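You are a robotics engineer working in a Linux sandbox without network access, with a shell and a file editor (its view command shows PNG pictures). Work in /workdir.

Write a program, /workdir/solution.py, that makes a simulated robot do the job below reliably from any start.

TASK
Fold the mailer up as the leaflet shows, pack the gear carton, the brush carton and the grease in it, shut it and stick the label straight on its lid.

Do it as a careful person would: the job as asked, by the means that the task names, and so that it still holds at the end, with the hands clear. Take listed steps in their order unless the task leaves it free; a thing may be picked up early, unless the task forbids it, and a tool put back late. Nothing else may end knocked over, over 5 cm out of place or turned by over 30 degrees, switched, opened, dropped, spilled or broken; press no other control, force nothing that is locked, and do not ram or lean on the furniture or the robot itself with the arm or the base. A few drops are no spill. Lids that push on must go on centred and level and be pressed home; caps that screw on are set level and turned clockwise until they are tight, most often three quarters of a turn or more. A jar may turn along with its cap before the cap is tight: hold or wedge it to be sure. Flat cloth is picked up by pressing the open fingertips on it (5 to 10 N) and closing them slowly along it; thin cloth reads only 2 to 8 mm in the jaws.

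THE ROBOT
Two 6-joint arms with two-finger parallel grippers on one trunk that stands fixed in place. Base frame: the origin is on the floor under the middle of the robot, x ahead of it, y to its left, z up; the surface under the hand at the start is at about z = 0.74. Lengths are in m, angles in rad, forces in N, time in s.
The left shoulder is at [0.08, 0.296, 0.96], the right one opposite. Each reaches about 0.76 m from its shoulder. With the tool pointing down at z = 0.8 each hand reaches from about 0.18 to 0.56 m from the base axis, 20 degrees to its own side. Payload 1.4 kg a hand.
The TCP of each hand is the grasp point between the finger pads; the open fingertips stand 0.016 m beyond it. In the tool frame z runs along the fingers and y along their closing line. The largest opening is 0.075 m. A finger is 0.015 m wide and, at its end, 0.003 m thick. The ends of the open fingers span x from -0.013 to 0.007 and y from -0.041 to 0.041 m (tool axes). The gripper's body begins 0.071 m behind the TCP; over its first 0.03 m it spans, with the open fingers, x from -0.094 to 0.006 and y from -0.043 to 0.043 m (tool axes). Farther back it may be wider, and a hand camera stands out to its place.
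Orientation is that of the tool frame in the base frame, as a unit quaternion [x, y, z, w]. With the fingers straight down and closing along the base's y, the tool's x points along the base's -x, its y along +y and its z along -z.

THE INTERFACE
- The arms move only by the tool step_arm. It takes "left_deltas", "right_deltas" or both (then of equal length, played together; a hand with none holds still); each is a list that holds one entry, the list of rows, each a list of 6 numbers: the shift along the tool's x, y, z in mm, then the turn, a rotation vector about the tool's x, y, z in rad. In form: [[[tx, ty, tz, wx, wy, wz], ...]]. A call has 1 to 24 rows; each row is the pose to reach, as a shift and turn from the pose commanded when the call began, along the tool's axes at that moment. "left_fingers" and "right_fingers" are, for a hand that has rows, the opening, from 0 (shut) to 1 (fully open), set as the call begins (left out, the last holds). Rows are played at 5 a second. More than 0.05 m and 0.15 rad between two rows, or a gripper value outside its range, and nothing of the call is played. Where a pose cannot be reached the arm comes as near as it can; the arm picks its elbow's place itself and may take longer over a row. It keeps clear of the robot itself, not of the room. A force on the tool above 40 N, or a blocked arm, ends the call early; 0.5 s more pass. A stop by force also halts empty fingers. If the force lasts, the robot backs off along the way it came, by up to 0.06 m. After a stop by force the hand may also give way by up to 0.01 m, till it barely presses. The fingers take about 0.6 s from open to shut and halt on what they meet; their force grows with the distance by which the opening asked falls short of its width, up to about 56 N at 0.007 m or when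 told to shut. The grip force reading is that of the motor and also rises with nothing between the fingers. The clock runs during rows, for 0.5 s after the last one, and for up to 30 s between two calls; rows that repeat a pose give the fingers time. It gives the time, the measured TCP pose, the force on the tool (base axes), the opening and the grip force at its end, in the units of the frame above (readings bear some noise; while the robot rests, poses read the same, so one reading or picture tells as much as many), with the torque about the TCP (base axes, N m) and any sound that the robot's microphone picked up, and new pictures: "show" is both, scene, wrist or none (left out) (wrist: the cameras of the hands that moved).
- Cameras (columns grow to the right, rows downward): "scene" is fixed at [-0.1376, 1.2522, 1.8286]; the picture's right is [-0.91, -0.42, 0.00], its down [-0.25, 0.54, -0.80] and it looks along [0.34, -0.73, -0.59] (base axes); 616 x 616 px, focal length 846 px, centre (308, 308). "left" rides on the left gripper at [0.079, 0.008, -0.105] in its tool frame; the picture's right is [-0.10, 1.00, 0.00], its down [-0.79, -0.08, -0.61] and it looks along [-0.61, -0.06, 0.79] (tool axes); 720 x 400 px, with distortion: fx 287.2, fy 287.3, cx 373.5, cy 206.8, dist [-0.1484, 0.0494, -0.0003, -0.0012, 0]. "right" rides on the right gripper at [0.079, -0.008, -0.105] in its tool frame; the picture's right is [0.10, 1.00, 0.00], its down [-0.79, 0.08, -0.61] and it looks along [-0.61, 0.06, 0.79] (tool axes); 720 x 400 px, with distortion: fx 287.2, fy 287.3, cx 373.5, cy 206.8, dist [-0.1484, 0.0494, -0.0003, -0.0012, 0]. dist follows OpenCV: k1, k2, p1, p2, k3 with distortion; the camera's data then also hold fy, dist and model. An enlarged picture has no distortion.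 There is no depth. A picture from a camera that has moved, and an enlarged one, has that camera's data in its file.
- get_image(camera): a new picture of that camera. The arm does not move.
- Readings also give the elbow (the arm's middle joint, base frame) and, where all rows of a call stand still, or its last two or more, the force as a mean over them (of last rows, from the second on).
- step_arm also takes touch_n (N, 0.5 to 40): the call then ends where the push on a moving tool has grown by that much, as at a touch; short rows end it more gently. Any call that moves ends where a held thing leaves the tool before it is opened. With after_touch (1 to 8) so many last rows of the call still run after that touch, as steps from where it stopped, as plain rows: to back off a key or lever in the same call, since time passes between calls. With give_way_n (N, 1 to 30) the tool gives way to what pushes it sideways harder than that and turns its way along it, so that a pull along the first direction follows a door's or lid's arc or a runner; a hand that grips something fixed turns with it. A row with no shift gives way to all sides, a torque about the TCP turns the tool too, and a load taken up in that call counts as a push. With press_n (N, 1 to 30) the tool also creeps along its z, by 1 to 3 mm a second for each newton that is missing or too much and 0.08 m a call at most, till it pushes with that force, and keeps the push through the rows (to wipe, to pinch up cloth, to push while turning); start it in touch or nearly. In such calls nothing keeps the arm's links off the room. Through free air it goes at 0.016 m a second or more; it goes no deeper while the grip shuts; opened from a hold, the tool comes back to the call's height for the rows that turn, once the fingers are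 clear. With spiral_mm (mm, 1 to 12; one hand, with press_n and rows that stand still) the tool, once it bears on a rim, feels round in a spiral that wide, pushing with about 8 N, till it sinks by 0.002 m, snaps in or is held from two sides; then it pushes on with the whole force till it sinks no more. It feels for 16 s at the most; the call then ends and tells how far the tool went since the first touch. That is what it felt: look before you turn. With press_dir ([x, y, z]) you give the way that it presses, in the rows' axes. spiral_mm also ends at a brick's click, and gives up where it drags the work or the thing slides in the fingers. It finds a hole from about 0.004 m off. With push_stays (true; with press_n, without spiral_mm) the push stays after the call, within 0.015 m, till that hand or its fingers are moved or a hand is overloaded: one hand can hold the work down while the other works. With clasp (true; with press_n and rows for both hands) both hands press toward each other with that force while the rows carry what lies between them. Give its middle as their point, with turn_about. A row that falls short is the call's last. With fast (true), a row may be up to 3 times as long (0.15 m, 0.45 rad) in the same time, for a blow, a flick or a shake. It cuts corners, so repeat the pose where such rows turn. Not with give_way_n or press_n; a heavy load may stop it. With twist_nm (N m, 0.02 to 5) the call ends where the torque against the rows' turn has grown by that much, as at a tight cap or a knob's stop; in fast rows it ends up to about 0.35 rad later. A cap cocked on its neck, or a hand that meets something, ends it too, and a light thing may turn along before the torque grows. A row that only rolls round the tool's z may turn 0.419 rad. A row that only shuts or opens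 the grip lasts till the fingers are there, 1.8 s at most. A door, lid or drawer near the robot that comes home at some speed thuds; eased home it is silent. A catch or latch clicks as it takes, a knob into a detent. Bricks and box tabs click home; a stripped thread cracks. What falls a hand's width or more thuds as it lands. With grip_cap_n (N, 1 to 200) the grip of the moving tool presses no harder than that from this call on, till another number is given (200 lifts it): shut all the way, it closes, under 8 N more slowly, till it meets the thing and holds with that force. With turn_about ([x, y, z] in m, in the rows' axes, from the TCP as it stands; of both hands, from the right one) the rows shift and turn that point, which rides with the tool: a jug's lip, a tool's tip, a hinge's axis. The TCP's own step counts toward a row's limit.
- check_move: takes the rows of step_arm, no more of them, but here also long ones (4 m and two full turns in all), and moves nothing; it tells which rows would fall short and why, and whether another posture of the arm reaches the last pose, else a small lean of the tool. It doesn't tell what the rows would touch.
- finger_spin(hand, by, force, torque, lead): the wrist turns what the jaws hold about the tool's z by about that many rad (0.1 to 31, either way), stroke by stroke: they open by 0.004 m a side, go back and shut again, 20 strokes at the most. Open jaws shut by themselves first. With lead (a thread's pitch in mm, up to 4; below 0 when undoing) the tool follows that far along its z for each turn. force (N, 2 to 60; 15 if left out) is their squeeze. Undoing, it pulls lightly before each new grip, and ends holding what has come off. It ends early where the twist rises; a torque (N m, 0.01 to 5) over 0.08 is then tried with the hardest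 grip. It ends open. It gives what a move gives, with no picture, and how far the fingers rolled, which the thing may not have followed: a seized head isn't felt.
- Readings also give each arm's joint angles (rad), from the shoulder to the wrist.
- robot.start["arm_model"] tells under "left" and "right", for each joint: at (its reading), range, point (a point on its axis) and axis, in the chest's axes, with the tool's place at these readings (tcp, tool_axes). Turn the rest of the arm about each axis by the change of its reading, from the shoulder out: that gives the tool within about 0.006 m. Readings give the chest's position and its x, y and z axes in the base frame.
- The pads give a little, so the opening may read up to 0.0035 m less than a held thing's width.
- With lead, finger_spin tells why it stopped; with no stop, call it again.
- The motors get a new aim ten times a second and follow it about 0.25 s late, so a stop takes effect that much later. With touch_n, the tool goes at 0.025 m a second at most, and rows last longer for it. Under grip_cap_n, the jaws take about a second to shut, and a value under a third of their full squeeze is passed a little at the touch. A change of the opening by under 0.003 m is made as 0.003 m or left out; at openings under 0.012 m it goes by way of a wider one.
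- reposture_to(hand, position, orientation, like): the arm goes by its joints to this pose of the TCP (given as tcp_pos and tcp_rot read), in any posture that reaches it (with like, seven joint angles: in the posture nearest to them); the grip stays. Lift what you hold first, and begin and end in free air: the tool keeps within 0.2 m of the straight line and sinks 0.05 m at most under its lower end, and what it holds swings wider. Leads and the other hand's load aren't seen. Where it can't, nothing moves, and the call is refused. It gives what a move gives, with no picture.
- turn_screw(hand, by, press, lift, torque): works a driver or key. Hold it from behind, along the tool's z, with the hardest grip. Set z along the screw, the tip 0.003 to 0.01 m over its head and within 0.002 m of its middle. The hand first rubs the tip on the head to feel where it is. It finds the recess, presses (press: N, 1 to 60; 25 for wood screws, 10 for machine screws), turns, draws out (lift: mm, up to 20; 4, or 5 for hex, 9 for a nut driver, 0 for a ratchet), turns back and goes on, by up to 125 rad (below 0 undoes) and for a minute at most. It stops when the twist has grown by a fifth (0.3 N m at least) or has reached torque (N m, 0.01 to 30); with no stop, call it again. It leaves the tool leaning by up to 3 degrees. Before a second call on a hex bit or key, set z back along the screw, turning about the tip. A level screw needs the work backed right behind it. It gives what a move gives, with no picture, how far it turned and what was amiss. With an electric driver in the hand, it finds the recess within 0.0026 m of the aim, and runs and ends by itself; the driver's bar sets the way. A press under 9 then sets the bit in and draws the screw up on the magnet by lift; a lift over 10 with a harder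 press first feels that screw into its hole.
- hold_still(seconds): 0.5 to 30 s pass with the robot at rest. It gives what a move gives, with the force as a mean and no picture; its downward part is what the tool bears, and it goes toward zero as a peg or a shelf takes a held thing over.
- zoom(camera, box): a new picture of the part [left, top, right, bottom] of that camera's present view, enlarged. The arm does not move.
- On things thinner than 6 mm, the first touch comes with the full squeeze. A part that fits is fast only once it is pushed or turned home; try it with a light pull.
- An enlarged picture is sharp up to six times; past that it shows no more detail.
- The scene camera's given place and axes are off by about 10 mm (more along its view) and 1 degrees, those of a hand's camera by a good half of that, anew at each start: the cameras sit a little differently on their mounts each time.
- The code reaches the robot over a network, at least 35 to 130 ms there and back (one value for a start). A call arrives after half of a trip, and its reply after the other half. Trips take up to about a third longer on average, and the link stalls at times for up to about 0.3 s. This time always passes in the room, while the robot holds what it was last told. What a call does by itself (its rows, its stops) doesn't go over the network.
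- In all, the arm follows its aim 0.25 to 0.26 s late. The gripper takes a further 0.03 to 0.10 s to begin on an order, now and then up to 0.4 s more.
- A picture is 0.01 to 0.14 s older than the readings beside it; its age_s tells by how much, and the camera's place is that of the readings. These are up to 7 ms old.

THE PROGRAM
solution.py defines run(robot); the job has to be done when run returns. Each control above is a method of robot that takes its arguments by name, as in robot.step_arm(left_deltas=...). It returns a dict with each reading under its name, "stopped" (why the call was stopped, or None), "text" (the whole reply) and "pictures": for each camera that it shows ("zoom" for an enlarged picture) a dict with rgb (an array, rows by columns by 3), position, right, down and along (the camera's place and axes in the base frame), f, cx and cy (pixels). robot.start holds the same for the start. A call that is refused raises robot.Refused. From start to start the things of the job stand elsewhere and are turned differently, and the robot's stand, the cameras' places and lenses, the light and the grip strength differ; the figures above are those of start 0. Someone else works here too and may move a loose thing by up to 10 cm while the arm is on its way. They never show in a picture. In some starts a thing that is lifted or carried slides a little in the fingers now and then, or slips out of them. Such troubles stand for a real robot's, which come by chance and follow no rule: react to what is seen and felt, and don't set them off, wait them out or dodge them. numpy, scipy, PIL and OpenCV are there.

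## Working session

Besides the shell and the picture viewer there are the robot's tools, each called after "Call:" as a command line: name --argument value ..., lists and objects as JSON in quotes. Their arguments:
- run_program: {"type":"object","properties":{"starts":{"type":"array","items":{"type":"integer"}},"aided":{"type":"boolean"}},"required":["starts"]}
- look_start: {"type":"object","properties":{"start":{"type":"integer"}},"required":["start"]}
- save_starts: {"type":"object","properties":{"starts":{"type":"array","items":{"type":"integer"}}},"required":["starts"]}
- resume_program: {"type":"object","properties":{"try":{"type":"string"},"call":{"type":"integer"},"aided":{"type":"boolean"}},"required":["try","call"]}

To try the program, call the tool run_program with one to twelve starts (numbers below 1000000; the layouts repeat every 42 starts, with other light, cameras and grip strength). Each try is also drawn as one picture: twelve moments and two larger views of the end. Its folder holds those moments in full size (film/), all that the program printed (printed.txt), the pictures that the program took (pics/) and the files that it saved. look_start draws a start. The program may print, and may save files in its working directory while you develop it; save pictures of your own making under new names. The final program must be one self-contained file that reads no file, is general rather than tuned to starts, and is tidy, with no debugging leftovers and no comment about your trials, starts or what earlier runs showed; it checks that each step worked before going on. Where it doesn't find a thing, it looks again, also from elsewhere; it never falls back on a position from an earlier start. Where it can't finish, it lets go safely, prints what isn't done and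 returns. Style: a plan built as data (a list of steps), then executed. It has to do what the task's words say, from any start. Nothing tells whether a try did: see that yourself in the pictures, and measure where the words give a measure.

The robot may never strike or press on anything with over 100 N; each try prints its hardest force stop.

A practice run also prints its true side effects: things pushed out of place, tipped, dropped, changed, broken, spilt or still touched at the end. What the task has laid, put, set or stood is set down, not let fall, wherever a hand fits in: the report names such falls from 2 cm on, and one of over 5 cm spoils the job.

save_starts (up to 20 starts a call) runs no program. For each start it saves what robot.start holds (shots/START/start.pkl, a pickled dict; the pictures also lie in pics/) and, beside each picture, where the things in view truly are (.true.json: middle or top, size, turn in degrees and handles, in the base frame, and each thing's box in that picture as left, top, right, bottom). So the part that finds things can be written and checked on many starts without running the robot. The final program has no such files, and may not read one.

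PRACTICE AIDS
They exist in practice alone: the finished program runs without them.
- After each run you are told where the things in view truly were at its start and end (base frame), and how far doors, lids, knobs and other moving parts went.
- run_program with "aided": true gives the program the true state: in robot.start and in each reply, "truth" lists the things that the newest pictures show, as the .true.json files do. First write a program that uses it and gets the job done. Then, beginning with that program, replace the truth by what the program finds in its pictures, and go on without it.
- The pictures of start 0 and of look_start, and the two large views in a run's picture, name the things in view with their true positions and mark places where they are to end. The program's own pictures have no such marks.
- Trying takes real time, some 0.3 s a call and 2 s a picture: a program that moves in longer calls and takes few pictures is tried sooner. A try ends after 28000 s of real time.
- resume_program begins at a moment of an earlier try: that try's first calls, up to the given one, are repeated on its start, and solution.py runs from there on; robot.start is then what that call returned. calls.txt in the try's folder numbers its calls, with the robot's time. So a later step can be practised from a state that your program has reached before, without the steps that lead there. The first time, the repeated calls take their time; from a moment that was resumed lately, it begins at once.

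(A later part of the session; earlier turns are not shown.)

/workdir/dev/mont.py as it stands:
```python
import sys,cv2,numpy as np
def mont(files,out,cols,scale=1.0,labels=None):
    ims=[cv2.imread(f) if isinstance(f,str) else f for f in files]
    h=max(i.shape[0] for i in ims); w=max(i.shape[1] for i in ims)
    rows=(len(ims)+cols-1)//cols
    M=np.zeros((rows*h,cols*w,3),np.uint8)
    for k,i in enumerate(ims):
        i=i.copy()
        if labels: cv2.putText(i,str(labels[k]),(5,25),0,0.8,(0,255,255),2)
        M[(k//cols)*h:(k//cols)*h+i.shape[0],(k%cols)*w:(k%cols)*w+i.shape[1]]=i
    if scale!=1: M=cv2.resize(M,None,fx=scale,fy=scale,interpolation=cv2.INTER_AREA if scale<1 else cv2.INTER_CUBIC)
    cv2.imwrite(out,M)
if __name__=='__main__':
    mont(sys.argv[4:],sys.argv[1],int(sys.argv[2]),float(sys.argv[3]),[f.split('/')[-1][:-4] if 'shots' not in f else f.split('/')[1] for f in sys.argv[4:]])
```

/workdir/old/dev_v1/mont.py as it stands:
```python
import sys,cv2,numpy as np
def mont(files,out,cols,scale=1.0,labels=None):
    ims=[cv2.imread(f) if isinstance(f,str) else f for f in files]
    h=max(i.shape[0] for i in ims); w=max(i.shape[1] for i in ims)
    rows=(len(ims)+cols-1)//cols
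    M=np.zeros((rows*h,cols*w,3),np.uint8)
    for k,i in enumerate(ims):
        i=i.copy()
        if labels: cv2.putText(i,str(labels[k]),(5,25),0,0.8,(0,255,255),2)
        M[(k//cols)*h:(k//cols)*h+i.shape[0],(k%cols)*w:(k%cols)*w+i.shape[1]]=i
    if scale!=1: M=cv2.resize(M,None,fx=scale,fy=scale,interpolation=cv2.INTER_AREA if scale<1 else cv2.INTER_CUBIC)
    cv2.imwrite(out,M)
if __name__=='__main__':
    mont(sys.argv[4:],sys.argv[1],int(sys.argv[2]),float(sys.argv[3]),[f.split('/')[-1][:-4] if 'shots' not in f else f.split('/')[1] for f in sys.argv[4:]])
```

View /workdir/v/m1.png

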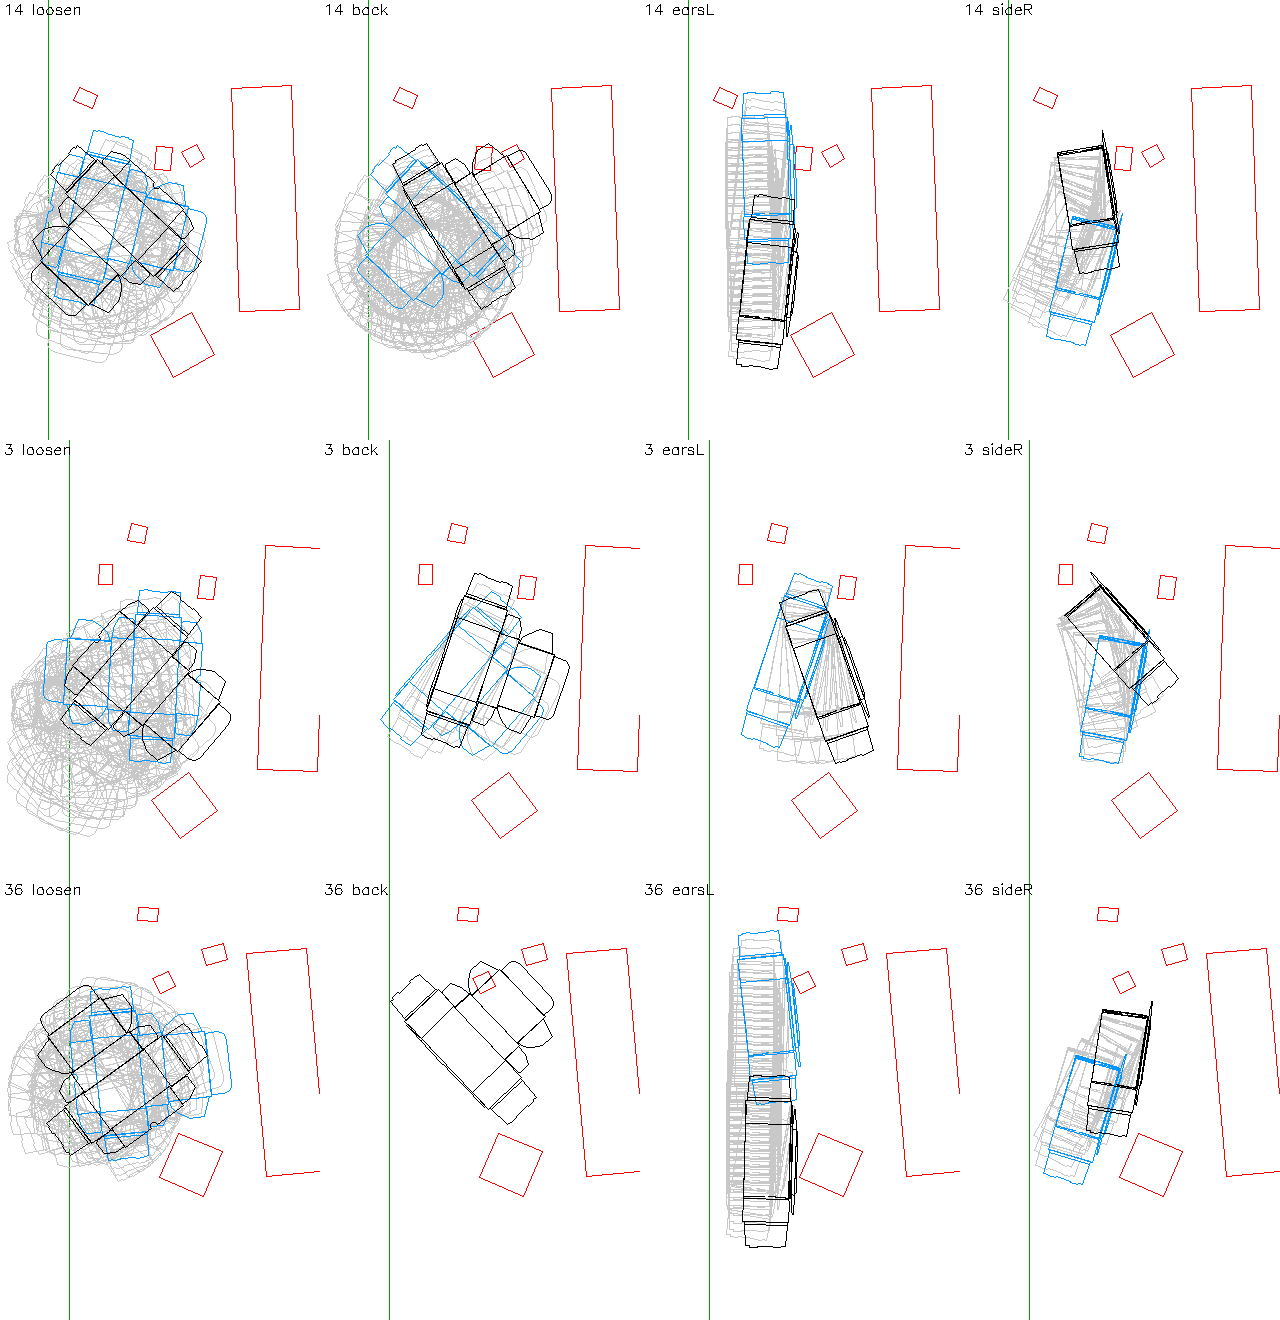

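```bash
cd /workdir; for r in 033 046 049 051 055 056 058; do echo $r $(ls runs/${r}_start25/pics | grep png); done; python3 dev/mont.py v/m1.png 3 0.85 $(ls runs/046_start25/pics/*zoom.png | tail -2) $(ls runs/051_start25/pics/*zoom.png | tail -1) $(ls runs/055_start25/pics/*zoom.png | tail -1) $(ls runs/056_start25/pics/*zoom.png | sed -n '2p;$p')
```

```text
033 029_scene.png 054_scene.png 069_left.png 074_scene.png
046 054_scene.png 070_scene.png 081_scene.png 108_scene.png 125_scene.png 134_scene.png 139_scene.png 140_zoom.png
049 145_zoom.png
051 193_scene.png 203_scene.png 231_scene.png 232_zoom.png
055 319_scene.png 320_zoom.png 324_scene.png 331_scene.png 335_scene.png 338_scene.png 339_zoom.png 346_scene.png 347_zoom.png
056 321_zoom.png 328_scene.png 336_scene.png 344_scene.png 351_scene.png 352_zoom.png
058 370_right.png 373_zoom.png 374_right.png 376_right.png 378_zoom.png 380_right.png 383_zoom.png 400_zoom.png
```

View /workdir/v/m1.png

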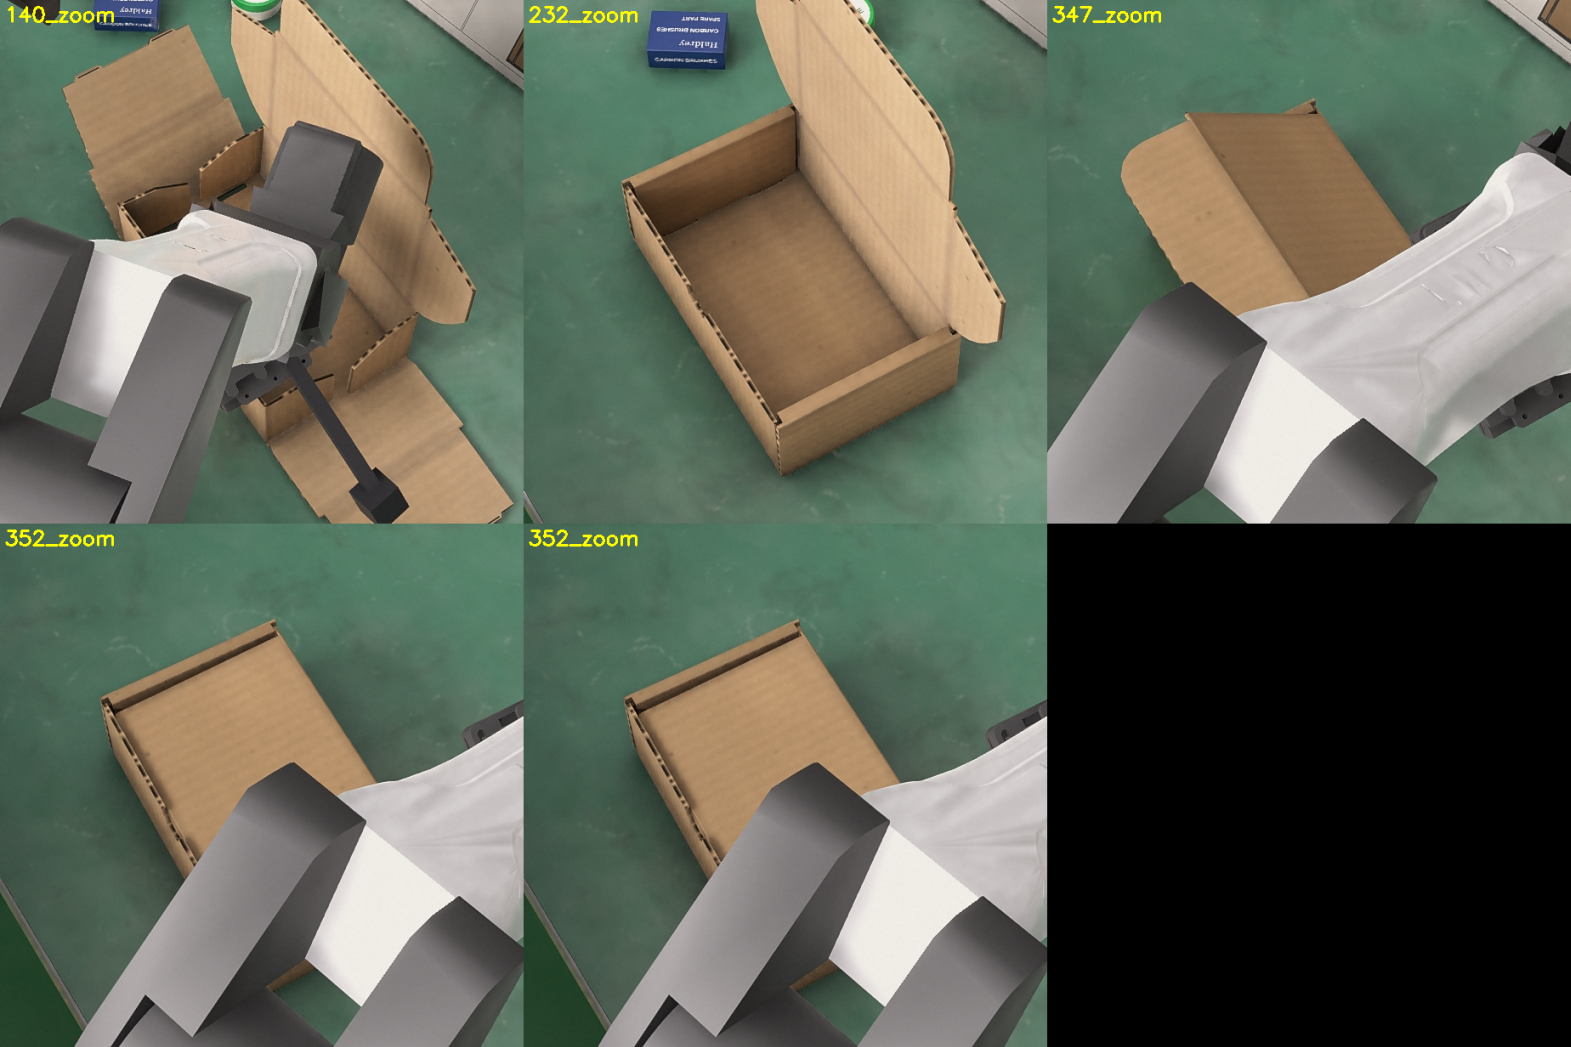

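```bash
cd /workdir && wc -l src/*.py dev/*.py old/*.py old/src_v1/*.py && cat src/a_math.py src/b_card.py
```

```text
   113 src/a_math.py
   102 src/b_card.py
   153 src/c_view.py
   279 src/d_arm.py
   142 src/e_body.py
   226 src/f_hand.py
   290 src/g_moves.py
   153 src/h_rehearse.py
   120 src/i_route.py
    30 dev/base0.py
    38 dev/bot1.py
    23 dev/coll.py
    69 dev/dry.py
    13 dev/e1.py
    60 dev/e1_old.py
    25 dev/e2.py
    17 dev/e_tilt.py
    18 dev/geo.py
    66 dev/harness.py
    58 dev/job.py
    37 dev/k0.py
   109 dev/kin.py
    17 dev/lay.py
     6 dev/lib.py
    26 dev/lib0.py
    14 dev/mont.py
    13 dev/outl.py
    24 dev/rect.py
    13 dev/rooms.py
    10 dev/survey.py
    13 dev/t1.py
    11 dev/t10.py
    17 dev/t12.py
    14 dev/t13.py
    25 dev/t14.py
     8 dev/t15.py
    20 dev/t16.py
    16 dev/t17.py
    17 dev/t18.py
    16 dev/t19.py
    24 dev/t2.py
    39 dev/t20.py
    10 dev/t21.py
    31 dev/t22.py
    18 dev/t23.py
    84 dev/t3.py
    10 dev/t4.py
    14 dev/t5.py
    15 dev/t6.py
    20 dev/t7.py
    16 dev/t8.py
    15 dev/t9.py
    17 dev/tops.py
    26 dev/truth.py
    96 dev/vis0.py
   114 old/e_calib.py
   109 old/src_v1/a_math.py
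   102 old/src_v1/b_card.py
   153 old/src_v1/c_view.py
   278 old/src_v1/d_arm.py
   133 old/src_v1/e_body.py
   114 old/src_v1/e_calib.py
    47 old/src_v1/f_hand.py
   127 old/src_v1/g_fold.py
    40 old/src_v1/h_walls.py
   120 old/src_v1/i_sides.py
    21 old/src_v1/j_pack.py
   118 old/src_v1/k_lid.py
    53 old/src_v1/l_label.py
  4385 total
import re
from collections import namedtuple
from copy import copy
from functools import partial
from itertools import combinations

import cv2
import numpy as np
from scipy.ndimage import minimum_filter
from scipy.spatial.transform import Rotation

MM = 1e-3
HANDS = ("left", "right")
UP = np.array([0.0, 0.0, 1.0])
BENCH = 0.74


# ---------------------------------------------------------------- poses

def turn(vector):
    """Rotation matrix of a rotation vector."""
    return cv2.Rodrigues(np.asarray(vector, float))[0]


def rotvec(matrix):
    return Rotation.from_matrix(matrix).as_rotvec()


def pose(position=(0, 0, 0), rotation=None):
    out = np.eye(4)
    out[:3, 3] = position
    if rotation is not None:
        out[:3, :3] = rotation
    return out


def inverse(frame):
    return pose(-frame[:3, :3].T @ frame[:3, 3], frame[:3, :3].T)


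def apply(frame, points):
    return np.asarray(points, float) @ frame[:3, :3].T + frame[:3, 3]


def nudge(six):
    """Pose made of a shift and a rotation vector."""
    return pose(six[:3], turn(six[3:]))


def twist(frame):
    return np.r_[frame[:3, 3], rotvec(frame[:3, :3])]


def hinge(point, axis, angle):
    rotation = turn(np.asarray(axis, float) * angle)
    return pose(point - rotation @ point, rotation)


def blend(a, b, share):
    step = rotvec(a[:3, :3].T @ b[:3, :3])
    return pose(a[:3, 3] + share * (b[:3, 3] - a[:3, 3]), a[:3, :3] @ turn(step * share))


def unit(vector):
    vector = np.asarray(vector, float)
    return vector / np.linalg.norm(vector, axis=-1, keepdims=True)


def flat_pose(x, y, yaw, z=0.0):
    return pose([x, y, z], turn(UP * yaw))


def heading(frame):
    return np.arctan2(frame[1, 0], frame[0, 0])


def wrap(angle, period=2 * np.pi):
    return (angle + period / 2) % period - period / 2


class Chain:
    """Kinematics of one arm in the base frame."""

    def __init__(self, model, chest):
        self.used = [k for k, axis in enumerate(model["axis"]) if np.any(axis)]
        self.axis = unit(np.array(model["axis"])[self.used] @ chest[:3, :3].T)
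        self.point = apply(chest, np.array(model["point"])[self.used])
        self.at = np.array(model["at"])[self.used]
        self.low, self.high = np.array(model["range"])[self.used].T
        u, _, vt = np.linalg.svd(np.array(model["tool_axes"]).T)
        self.tool = chest @ pose(model["tcp"], u @ vt)

    def forward(self, q):
        """Tool pose, and a point on and the direction of each joint's axis."""
        frame, points, axes = np.eye(4), [], []
        for point, axis, angle in zip(self.point, self.axis, q - self.at):
            points.append(apply(frame, point))
            axes.append(frame[:3, :3] @ axis)
            frame = frame @ hinge(point, axis, angle)
        return frame @ self.tool, np.array(points), np.array(axes)

    def solve(self, target, q):
        """Joint angles near q for a tool pose, and their distance from the joints' ends."""
        q = np.array(q, float)
        for _ in range(40):
            tool, points, axes = self.forward(q)
            error = np.r_[target[:3, 3] - tool[:3, 3], 0.2 * rotvec(target[:3, :3] @ tool[:3, :3].T)]
            if np.linalg.norm(error) < 2e-5:
                return q, min((q - self.low).min(), (self.high - q).min())
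            jacobian = np.vstack([np.cross(axes, tool[:3, 3] - points).T, 0.2 * axes.T])
            step = np.linalg.solve(jacobian.T @ jacobian + 1e-5 * np.eye(6), jacobian.T @ error)
            q += step * min(1.0, 0.4 / np.abs(step).max())
        return q, -1.0


# ---------------------------------------------------------------- the mailer's cutting pattern
# Box frame: x to the box's right, y from its front to its back, z up, origin in the middle of the floor panel.

CARD = 2.8 * MM
HALF_LENGTH, HALF_DEPTH, WALL = 93.2, 56.5, 58.0


def _mirror(points, sx=1, sy=1):
    points = [(sx * x, sy * y) for x, y in points]
    return points if sx * sy > 0 else points[::-1]


def _symmetric(right_half):
    return right_half + _mirror(right_half, sx=-1)


def _pattern():
    """name: (parent, point on the crease, crease axis, outline), in mm, outlines anticlockwise."""
    notch = [(9.3 * np.sin(a), -113.9 + 9.3 * np.cos(a)) for a in np.linspace(0.15, np.pi / 2, 5)]
    ear = [(90, 59.4), (136.8, 59.4), (141, 63.6), (141, 96.4), (116.6, 110.3), (90, 112)]
    outer = [(93.2, -56.5), (97.5, -57.5), (151.3, -57.5), (151.3, 57.5), (97.5, 57.5), (93.2, 56.5)]
    top = [(151.3, -53.5), (158.1, -53.2), (158.1, 53.2), (151.3, 53.5)]
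    tabs = [(212.3, -50.5), (212.3, -40.2), (215.2, -38.5), (215.2, -20.5), (212.3, -18.6)]
    inner = [(158.1, -53.2)] + tabs + _mirror(tabs, sy=-1) + [(158.1, 53.2)]
    wing = [(82.2, 117.1), (89.2, 118.2), (97.9, 122), (106.3, 128.4), (114.5, 137.8), (122.6, 149.2),
            (130.5, 163.1), (130.5, 199.9), (82.2, 217.3)]
    tuck = [(77.2, 224.2), (77.2, 253.2), (75.8, 261.9), (70.8, 269.4), (63.7, 274.1), (54.5, 275.5)]
    panels = {
        "floor": (None, None, None, _symmetric([(93.2, -56.5), (93.2, 56.5)])),
        "front": ("floor", (0, -56.5), (-1, 0), _symmetric(notch + [(90, -113.9), (90, -56.5)])),
        "back": ("floor", (0, 56.5), (1, 0), _symmetric([(90, 56.5), (90, 114.5)])),
        "lid": ("back", (0, 114.5), (1, 0), _symmetric([(82.2, 114.5), (82.2, 224.2)])),
        "tuck": ("lid", (0, 224.2), (1, 0), _symmetric(tuck)),
    }
    for s, side in ((1, "right"), (-1, "left")):
        axis = (0, -s)
        panels[side + " front ear"] = ("front", (90 * s, 0), axis, _mirror(ear, s, -1))
        panels[side + " back ear"] = ("back", (90 * s, 0), axis, _mirror(ear, s))
        panels[side + " outer"] = ("floor", (93.2 * s, 0), axis, _mirror(outer, s))
        panels[side + " top"] = (side + " outer", (151.3 * s, 0), axis, _mirror(top, s))
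        panels[side + " inner"] = (side + " top", (158.1 * s, 0), axis, _mirror(inner, s))
        panels[side + " wing"] = ("lid", (82.2 * s, 0), axis, _mirror(wing, s))
    return panels


PANELS = _pattern()
CREASES = [name for name in PANELS if name != "floor"]
SLOTS = [_mirror([(83.8, 17.8), (88.3, 17.8), (88.3, 41.3), (83.8, 41.3)], sx, sy)
         for sx in (1, -1) for sy in (1, -1)]


def panel_frames(angles):
    """For crease angles in degrees: each panel's map from the flat pattern to the box frame."""
    frames = {"floor": np.eye(4)}
    for name in CREASES:
        parent, point, axis, _ = PANELS[name]
        fold = hinge(np.r_[point, 0] * MM, np.r_[axis, 0], np.radians(angles.get(name, 0.0)))
        frames[name] = frames[parent] @ fold
    return frames


def _inside(outline, points):
    """Which of these 2-D points lie within the polygon."""
    a = np.asarray(outline, float)
    b = np.roll(a, -1, 0)
    x, y = points[:, :1], points[:, 1:2]
    rise = np.where(b[:, 1] == a[:, 1], 1e-9, b[:, 1] - a[:, 1])
    crossing = ((a[:, 1] > y) != (b[:, 1] > y)) & (x < a[:, 0] + (y - a[:, 1]) * (b[:, 0] - a[:, 0]) / rise)
    return crossing.sum(1) % 2 == 1


def _edge_samples(outline, spacing):
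    """Points along a polygon and their outward normals."""
    a = np.asarray(outline, float)
    points, normals = [], []
    for p, q in zip(a, np.roll(a, -1, 0)):
        count = int(np.linalg.norm(q - p) / spacing)
        for k in range(count):
            points.append(p + (q - p) * (k + 0.5) / count)
            normals.append(unit([q[1] - p[1], p[0] - q[0]]))
    return np.reshape(points, (-1, 2)), np.reshape(normals, (-1, 2))


def _blank_rim(spacing=4.0):
    """The flat blank's free edges, slots included, on its upper face."""
    points, normals = [], []
    for *_, outline in PANELS.values():
        p, n = _edge_samples(outline, spacing)
        free = ~np.any([_inside(other[3], p + gap * n) for other in PANELS.values() for gap in (1, 4, 7)], 0)
        points.append(p[free])
        normals.append(n[free])
    for slot in SLOTS:
        p, n = _edge_samples(slot, spacing)
        points.append(p)
        normals.append(-n)
    points, normals = np.vstack(points), np.vstack(normals)
    return np.c_[points * MM, np.full(len(points), CARD / 2)], np.c_[normals, np.zeros(len(points))]


RIM_POINTS, RIM_NORMALS = _blank_rim()
```

```bash
cd /workdir && cat src/c_view.py src/d_arm.py
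```

```text
# ---------------------------------------------------------------- pictures

class View:
    """One picture with its lens; frame is the camera's pose (x right, y down, z along)."""

    def __init__(self, picture):
        self.rgb = np.asarray(picture["rgb"])
        self.f = np.array([picture["f"], picture.get("fy", picture["f"])], float)
        self.centre = np.array([picture["cx"], picture["cy"]], float) - 0.5
        self.dist = np.asarray(picture.get("dist", np.zeros(5)), float)
        u, _, vt = np.linalg.svd(np.array([picture["right"], picture["down"], picture["along"]]).T)
        self.frame = pose(picture["position"], u @ vt)
        self.smooth = cv2.GaussianBlur(self.rgb.astype(np.float32), (0, 0), 0.6)

    def pixels(self, local):
        """Pixels of points given in the camera's axes; nan where the lens can't see them."""
        xy = local[..., :2] / np.maximum(local[..., 2:], 1e-3)
        x, y = xy[..., 0], xy[..., 1]
        r2 = x * x + y * y
        k1, k2, p1, p2, k3 = self.dist
        gain = 1 + r2 * (k1 + r2 * (k2 + r2 * k3))
        bent = np.stack([x * gain + 2 * p1 * x * y + p2 * (r2 + 2 * x * x),
                         y * gain + 2 * p2 * x * y + p1 * (r2 + 2 * y * y)], -1)
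        return np.where((local[..., 2:] > 0.02) & (r2[..., None] < 4), bent * self.f + self.centre, np.nan)

    def project(self, points, frame=None):
        return self.pixels(apply(inverse(self.frame if frame is None else frame), points))

    def rays(self, pixels):
        """Directions of these pixels in the camera's axes."""
        lens = np.array([[self.f[0], 0, self.centre[0]], [0, self.f[1], self.centre[1]], [0, 0, 1]])
        stop = (cv2.TERM_CRITERIA_COUNT, 30, 0)
        xy = cv2.undistortPointsIter(np.reshape(pixels, (-1, 1, 2)).astype(float), lens, self.dist, None, None, stop)
        return np.c_[xy.reshape(-1, 2), np.ones(len(xy))]

    def holds(self, pixels, margin=2):
        rows, columns = self.rgb.shape[:2]
        u, v = np.nan_to_num(pixels[..., 0], nan=-99), np.nan_to_num(pixels[..., 1], nan=-99)
        return (u > margin) & (u < columns - 1 - margin) & (v > margin) & (v < rows - 1 - margin)

    def colours(self, pixels):
        """Colours at a 2-D array of pixels."""
        grid = np.nan_to_num(pixels, nan=-99).astype(np.float32)
        return cv2.remap(self.smooth, grid[..., 0], grid[..., 1], cv2.INTER_LINEAR)


def is_card(rgb):
    r, g, b = np.moveaxis(rgb, -1, 0)
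    return (r > 1.03 * g) & (r < 1.6 * g) & (g > 1.08 * b) & (r > 1.22 * b) & (r < 2.6 * b) & (r > 45)


def is_bench(rgb):
    r, g, b = np.moveaxis(rgb, -1, 0)
    return (g > 1.12 * r) & (g > 0.98 * b)


def find_rim(view, frame, reach):
    """Matches of the flat blank's rim for a camera pose in the box frame: points, image normals, found pixels."""
    at = view.project(RIM_POINTS, frame)
    tangent = view.project(RIM_POINTS + np.cross(UP, RIM_NORMALS) * MM, frame) - at
    seen = view.holds(at, 4) & np.isfinite(tangent).all(1)
    if seen.sum() < 10:
        return np.zeros((0, 3)), np.zeros((0, 2)), np.zeros((0, 2))
    at, tangent = at[seen], unit(tangent[seen])
    normal = np.c_[-tangent[:, 1], tangent[:, 0]]
    steps = np.arange(-reach - 3, reach + 3.01, 0.5)
    strip = view.colours(at[:, None] + steps[None, :, None] * normal[:, None])
    red = strip[..., 0]
    drop = np.zeros_like(red)
    drop[:, 1:-1] = red[:, :-2] - red[:, 2:]
    card, bench = is_card(strip), is_bench(strip)
    fits = np.zeros_like(card)
    fits[:, 6:-6] = card[:, 2:-10] & (bench[:, 10:-2] | bench[:, 12:] | bench[:, 8:-4])
    score = drop * fits * (1 - 0.5 * np.abs(steps) / (reach + 3))
    best = score.argmax(1).clip(1, len(steps) - 2)
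    k = np.arange(len(at))
    before, peak, after = drop[k, best - 1], drop[k, best], drop[k, best + 1]
    good = (score[k, best] > 5) & (peak >= before) & (peak >= after)
    offset = steps[best] + 0.25 * (before - after) / np.minimum(before - 2 * peak + after, -1e-3)
    return RIM_POINTS[seen][good], normal[good], (at + offset[:, None] * normal)[good]


def fit_camera(view, frame, reaches=(8, 4, 2, 2)):
    """The camera's pose in the box frame from the flat blank's rim: pose, covariance, quality."""
    for reach in reaches:
        points, normal, found = find_rim(view, frame, reach)
        if len(points) < 30:
            return frame, None, 0.0
        for _ in range(4):
            def misfit(six):
                return np.nan_to_num(((view.project(points, frame @ nudge(six)) - found) * normal).sum(1))
            r = misfit(np.zeros(6))
            jacobian = np.stack([(misfit(e * 1e-5) - r) / 1e-5 for e in np.eye(6)], 1)
            weighted = jacobian.T / (1 + (r / max(reach / 4, 0.4)) ** 2) / 0.4 ** 2
            damping = np.diag([1e4] * 3 + [1e3] * 3) * reach ** 2
            frame = frame @ nudge(-np.linalg.solve(weighted @ jacobian + damping, weighted @ r))
    return frame, np.linalg.inv(weighted @ jacobian + np.eye(6)), float((np.abs(r) < 0.6).sum())


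def top_view(view, frame, z, origin, shape, cell):
    """The picture laid on the level plane at height z; rows run along y, columns along x."""
    rows, columns = np.indices(shape)
    points = np.stack([origin[0] + columns * cell, origin[1] + rows * cell, np.full(shape, z)], -1)
    at = view.project(points, frame)
    return view.colours(at), view.holds(at)


def search_blank(view, frame, keep=3):
    """Likely poses of the flat blank on the bench, best first."""
    cell, half = 0.008, 42
    origin = np.array([-0.25, -0.75])
    rgb, seen = top_view(view, frame, BENCH, origin, (190, 160), cell)
    card, bench = (is_card(rgb) & seen).astype(np.float32), (is_bench(rgb) & seen).astype(np.float32)
    found = []
    for yaw in np.radians(np.arange(0, 360, 5)):
        shape = np.zeros((2 * half + 1,) * 2, np.uint8)
        for *_, outline in PANELS.values():
            corners = np.array(outline) * MM @ turn(UP * yaw)[:2, :2].T / cell + half
            cv2.fillPoly(shape, [np.round(corners * 16).astype(np.int32)], 1, shift=4)
        ring = cv2.dilate(shape, np.ones((7, 7), np.uint8)) - shape
        score = cv2.matchTemplate(card - bench, shape - ring.astype(np.float32), cv2.TM_CCORR)
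        _, top, _, (column, row) = cv2.minMaxLoc(score)
        found.append((top, yaw, origin + (np.array([column, row]) + half) * cell))
    chosen = []
    for top, yaw, place in sorted(found, key=lambda f: -f[0]):
        if top > 300 and all(abs(wrap(yaw - heading(other))) > 0.15 for other in chosen):
            chosen.append(flat_pose(*place, yaw, BENCH + CARD / 2))
    return chosen[:keep]


def lock_on_blank(view, frame, blank=None):
    """Camera pose in the box frame, from a guess of the blank's pose or else by search; None if it isn't seen."""
    best = (None, None, 0.0)
    if blank is not None:
        best = fit_camera(view, inverse(blank) @ frame, (12, 8, 4, 2, 2))
    if not rim_agrees(view, *best):
        for guess in search_blank(view, frame):
            fit = fit_camera(view, inverse(guess) @ frame, (20, 15, 12, 8, 4, 2, 2))
            best = max(best, fit, key=lambda f: f[2])
    return best[:2] if rim_agrees(view, *best) else None


def rim_agrees(view, frame, covariance, quality):
    """Whether a fit explains nearly all of the rim that is in the open."""
    if covariance is None or quality < 70:
        return False
    inner = view.project(RIM_POINTS - 0.004 * RIM_NORMALS, frame)
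    outer = view.project(RIM_POINTS + 0.004 * RIM_NORMALS, frame)
    seen = view.holds(inner) & view.holds(outer)
    inner, outer = view.colours(inner[None])[0], view.colours(outer[None])[0]
    return quality > 0.6 * (seen & (is_card(inner) | is_bench(inner)) & (is_card(outer) | is_bench(outer))).sum()


# ---------------------------------------------------------------- the arms and their errors
# The motors' readings miss the real hand by millimetres and degrees. Each arm gets a model of that:
# joint offsets, sag, small shifts of each joint's axis and of the camera, fitted to pictures of the blank.

TIP = pose([-0.001, 0, 0.016])
DEG = np.pi / 180
ERROR_MEAN = np.r_[np.zeros(6), np.array([0, 0.03, 0.015, 0.28, 0.46, 0]) * DEG,
                   0, 0, -0.002, 0, -0.85 * DEG, 0, np.zeros(36)]
ERROR_SPREAD = np.r_[0.01, 0.01, 0.012, 0.06, 0.035, 0.045, np.array([1e-3, 0.02, 0.02, 0.06, 0.08, 1e-3]) * DEG,
                     0.014, 0.005, 0.003, 0.004, 0.005, 0.01,
                     np.ravel([[shift * MM] * 3 + [6e-4] * 3 for shift in (0.3, 1.8, 2.2, 0.5, 0.6)]),
                     [0.0045] * 3, [0.004] * 3]
PLAY = np.array([0, 0, 0, 0.1, 0.07, 0]) * DEG
STIFFNESS = np.array([80.0, 80, 80, 10, 10, 10])
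FRICTION = np.array([0.13, 0.23, 0.18, 0.1, 0.25, 0.18]) * DEG
NO_PUSH = np.zeros(3)


class Failed(Exception):
    """A step did not work out."""


class Arm:
    def __init__(self, name, start):
        self.name = name
        self.side = 1 if name == "left" else -1
        chest = pose(start["chest position"], turn(rotvec(np.array(start["chest axes"]).T)))
        self.chain = Chain(start["arm_model"][name], chest)
        self.real = Chain(start["arm_model"][name], chest)
        self.linkage = Linkage(self.chain)
        self.take_reading(start)
        self.mount = inverse(self.read) @ View(start["pictures"][name]).frame
        self.set_errors(ERROR_MEAN.copy())
        self.resync()

    def take_reading(self, reply):
        rotation = Rotation.from_quat(reply[self.name + "_tcp_rot"]).as_matrix()
        self.read = pose(reply[self.name + "_tcp_pos"], rotation)
        self.q = self.chain.solve(self.read, np.array(reply[self.name + "_joint angles"])[self.chain.used])[0]
        self.width = reply[self.name + "_gripper_width"]

    def resync(self):
        """Take the present pose for the commanded one."""
        self.command, self.q_command, self.q_aim, self.lead = self.read, self.q, self.q, np.zeros(6)
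        self.aim, self.push = self.tip, NO_PUSH

    def set_errors(self, errors):
        self.errors = errors
        frame = np.eye(4)
        for k, (point, axis) in enumerate(zip(self.chain.point, self.chain.axis)):
            frame = frame @ pose(point) @ nudge(errors[12 + 6 * k:18 + 6 * k]) @ pose(-point)
            self.real.point[k], self.real.axis[k] = apply(frame, point), frame[:3, :3] @ axis
            frame = frame @ hinge(point, axis, errors[k])
        self.real.tool = frame @ self.chain.tool @ TIP
        self.camera = inverse(TIP) @ self.mount @ nudge(errors[-6:])

    def weight_torques(self, q):
        tool, points, axes = self.chain.forward(q)
        centres = [(points[k] + points[k + 1]) / 2 for k in (1, 2, 3)] + [points[5], apply(tool, [-0.04, 0, -0.1])]
        torques = np.zeros(6)
        for k, (centre, mass) in enumerate(zip(centres, (1.2, 1.0, 0.45, 0.4, 0.7)), 2):
            lever = centre - points[:k]
            torques[:k] -= 9.81 * mass * (axes[:k, 0] * lever[:, 1] - axes[:k, 1] * lever[:, 0])
        return torques

    def sag(self, q):
        torques = self.weight_torques(q)
        return self.errors[6:12] * torques + PLAY * np.tanh(torques / 0.05)

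    def tip_at(self, q):
        """Real pose of the fingertips' middle for these joint readings."""
        return self.real.forward(q + self.sag(q))[0]

    @property
    def strain(self):
        """The joints' torques against what the hand touches."""
        return STIFFNESS * (self.q_command - self.lead - self.q)

    @property
    def tip(self):
        return self.tip_at(self.q - self.errors[6:12] * self.strain)

    def levers(self, q):
        """Joint torques for each newton at the fingertips."""
        tool, points, axes = self.chain.forward(q)
        return np.cross(axes, apply(tool, TIP[:3, 3]) - points)

    @property
    def force(self):
        """The force with which the fingertips push, from the joints' give."""
        weights = 1 / (STIFFNESS * FRICTION.clip(0.2 * DEG))
        return np.linalg.lstsq(self.levers(self.q) * weights[:, None], self.strain * weights, rcond=None)[0]

    def joints_for(self, tip, near):
        """Joint readings that bring the real fingertips to this pose, and their margin to the joints' ends."""
        q, margin = self.real.solve(tip, near)
        return q - self.sag(q), margin

    def order(self, q, push):
        """The tool pose to command next, leading the joints by their friction and by their give under the push."""
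        self.lead = np.clip(self.lead + 2 * (q - self.q_aim), -FRICTION, FRICTION)
        self.q_aim, self.aim, self.push = q, self.tip_at(q), push
        self.q_command = q + self.lead + (1 / STIFFNESS + self.errors[6:12]) * (self.levers(q) @ push)
        self.command = self.chain.forward(self.q_command)[0]
        return self.command

    def camera_model(self, q):
        """The real camera pose, with its derivatives (in its own axes) by the errors and by the joints."""
        tip, points, axes = self.real.forward(q + self.sag(q))
        frame = tip @ self.camera
        back, lever = frame[:3, :3].T, frame[:3, 3] - points
        joints = np.vstack([back @ np.cross(axes, lever).T, back @ axes.T])
        columns = [joints, joints * self.weight_torques(q)]
        link = np.eye(3)
        for k in range(6):
            columns.append(np.block([[back @ link, back @ np.cross(link.T, lever[k]).T],
                                     [np.zeros((3, 3)), back @ link]]))
            link = turn(axes[k] * (q[k] - self.chain.at[k] + self.errors[k])) @ link
        return frame, np.hstack(columns + [np.eye(6)]), joints


class Survey:
    """Fits both arms' errors, the scene camera's pose and the blank's places to all sightings of the flat blank."""

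    def __init__(self, arms, scene_frame):
        self.arms, self.given = arms, scene_frame
        self.scene_error = np.zeros(6)
        self.places, self.sightings = [], []

    @property
    def scene(self):
        return self.given @ nudge(self.scene_error)

    def blank(self, index=-1):
        return flat_pose(*self.places[index], BENCH + CARD / 2)

    def new_place(self, frame):
        self.places.append(np.r_[frame[:2, 3], heading(frame)])

    def add(self, camera, in_box, covariance):
        q = self.arms[camera].q.copy() if camera in HANDS else None
        self.sightings.append((camera, q, len(self.places) - 1, in_box, covariance))

    def solve(self, rounds=3):
        n = len(ERROR_MEAN)
        slots = {"left": slice(0, n), "right": slice(n, 2 * n), "scene": slice(2 * n, 2 * n + 6)}
        spread = np.r_[ERROR_SPREAD, ERROR_SPREAD, [0.01] * 3, [0.012] * 3, np.ones(3 * len(self.places))]
        for _ in range(rounds):
            x = np.r_[self.arms["left"].errors, self.arms["right"].errors, self.scene_error, np.ravel(self.places)]
            normal = np.diag(spread ** -2)
            pull = normal @ (np.r_[ERROR_MEAN, ERROR_MEAN, np.zeros(6), np.ravel(self.places)] - x)
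            for camera, q, place, in_box, covariance in self.sightings:
                jacobian = np.zeros((6, len(x)))
                noise = covariance + np.diag([3e-4] * 3 + [6e-4] * 3) ** 2
                if camera == "scene":
                    frame, jacobian[:, slots[camera]] = self.scene, np.eye(6)
                else:
                    frame, jacobian[:, slots[camera]], joints = self.arms[camera].camera_model(q)
                    noise = noise + (joints * (np.array([1.6, 0.4, 0.1, 0.7, 0.4, 0.3]) * 1e-3) ** 2) @ joints.T
                blank, back = self.blank(place), frame[:3, :3].T
                first = 2 * n + 6 + 3 * place
                jacobian[:3, first:first + 2] = -back[:, :2]
                jacobian[:, first + 2] = -np.r_[back @ np.cross(UP, frame[:3, 3] - blank[:3, 3]), back @ UP]
                error = twist(inverse(frame) @ blank @ in_box)
                weight = np.linalg.inv(noise)
                if len(self.sightings) > 8 and np.linalg.norm(error[:3]) < 0.015:
                    weight /= 1 + error @ weight @ error / 40
                normal += jacobian.T @ weight @ jacobian
                pull += jacobian.T @ weight @ error
            x += np.linalg.solve(normal, pull)
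            for name in HANDS:
                self.arms[name].set_errors(x[slots[name]])
            self.scene_error, self.places = x[slots["scene"]], list(x[2 * n + 6:].reshape(-1, 3))
        self.covariance = np.linalg.inv(normal)
        for arm in self.arms.values():
            arm.aim = arm.tip_at(arm.q_aim)


def tool_axes(facing, lean=0.0, towards=0.0):
    """Fingers down with the camera looking to the heading facing, then the tips leant out to a heading (degrees)."""
    upright = turn(UP * facing * DEG) @ np.diag([-1.0, 1.0, -1.0])
    return turn(np.array([np.sin(towards * DEG), -np.cos(towards * DEG), 0]) * lean * DEG) @ upright


def waypoints(path):
    """A path as a list of (pose, push)."""
    return [point if isinstance(point, tuple) else (point, NO_PUSH)
            for point in (path if isinstance(path, list) else [path])]


class Rig:
    """The robot, driven by real fingertip poses."""

    def __init__(self, robot):
        self.robot = robot
        self.arms = {name: Arm(name, robot.start) for name in HANDS}
        self.reply, self.clicks = robot.start, 0

    def note(self, reply):
        self.reply = reply
        self.clicks += reply["text"].count("click")
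        for arm in self.arms.values():
            arm.take_reading(reply)
        return reply

    def look(self, camera):
        return View(self.robot.get_image(camera=camera)["pictures"][camera])

    def zoom(self, camera, box):
        return View(self.robot.zoom(camera=camera, box=[int(v) for v in box])["pictures"]["zoom"])

    def rows(self, paths, pace):
        """Each hand's joints and push, row by row; raises Failed where a row can't be reached."""
        paths = {name: waypoints(path) for name, path in paths.items()}
        last = {name: (self.arms[name].aim, self.arms[name].push) for name in paths}
        joints = {name: self.arms[name].q_aim for name in paths}
        rows = []
        for k in range(max(len(path) for path in paths.values())):
            goal = {name: path[min(k, len(path) - 1)] for name, path in paths.items()}
            count = 1
            for name in paths:
                step = twist(inverse(last[name][0]) @ goal[name][0])
                needs = (np.linalg.norm(step[:3]) / pace, np.linalg.norm(step[3:]) / min(0.11, 10 * pace),
                         np.linalg.norm(goal[name][1] - last[name][1]) / 2.5)
                count = max(count, int(np.ceil(max(needs) - 0.05)))
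            for share in np.arange(1, count + 1) / count:
                row = {}
                for name in paths:
                    (a, push_a), (b, push_b) = last[name], goal[name]
                    joints[name], margin = self.arms[name].joints_for(blend(a, b, share), joints[name])
                    if margin < 0.03:
                        raise Failed(f"the {name} hand can't reach {np.round(b[:3, 3], 3)}")
                    row[name] = joints[name], push_a + share * (push_b - push_a)
                rows.append(row)
            last = goal
        return rows

    def move(self, paths, pace=0.03, fingers=None, rest=1, carrying=False, **options):
        """Follow lists of fingertip poses, each with a push if need be, at pace metres a row.
        Card that brushes both fingers passes for a held thing; unless carrying, its leaving stops nothing."""
        rows, brushes = self.rows(paths, pace), 4
        rows += [rows[-1]] * rest
        for name, width in (fingers or {}).items():
            options[name + "_fingers"] = float(np.clip(width / 0.075, 0, 1))
        while rows:
            size = int(np.ceil(len(rows) / np.ceil(len(rows) / 24)))
            for name in rows[0]:
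                arm = self.arms[name]
                origin = inverse(arm.command)
                deltas = [twist(origin @ arm.order(*row[name])) for row in rows[:size]]
                options[name + "_deltas"] = [np.round(np.array(deltas) / [MM, MM, MM, 1, 1, 1], 5).tolist()]
            reply = self.note(self.robot.step_arm(**options))
            stop = reply["stopped"] or ("a hand fell short of its path" if "out of reach" in reply["text"] else "")
            if stop:
                idle = {name: (arm.aim, arm.push) for name, arm in self.arms.items() if name not in paths}
                for arm in self.arms.values():
                    arm.resync()
                row = re.search(r"row (\d+)", stop)
                if carrying or not row or "left the tool" not in stop or not brushes:
                    raise Failed(stop)
                size, brushes = max(int(row.group(1)) - 1, 0), brushes - 1
                goal = {name: (self.arms[name].tip_at(q), push) for name, (q, push) in rows[size].items()}
                self.move({**goal, **idle}, 0.02, rest=0)
            rows = rows[size:]
        return reply

    def wait(self, seconds):
        self.note(self.robot.hold_still(seconds=seconds))

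    def settle(self, name, target, within=0.7 * MM, tries=4):
        """Bring a free hand onto the target in spite of the joints' friction."""
        arm = self.arms[name]
        for _ in range(tries):
            miss = target[:3, 3] - arm.tip[:3, 3]
            if np.linalg.norm(miss) < within:
                break
            self.move({name: pose(arm.aim[:3, 3] + miss, target[:3, :3])}, 0.004)
```

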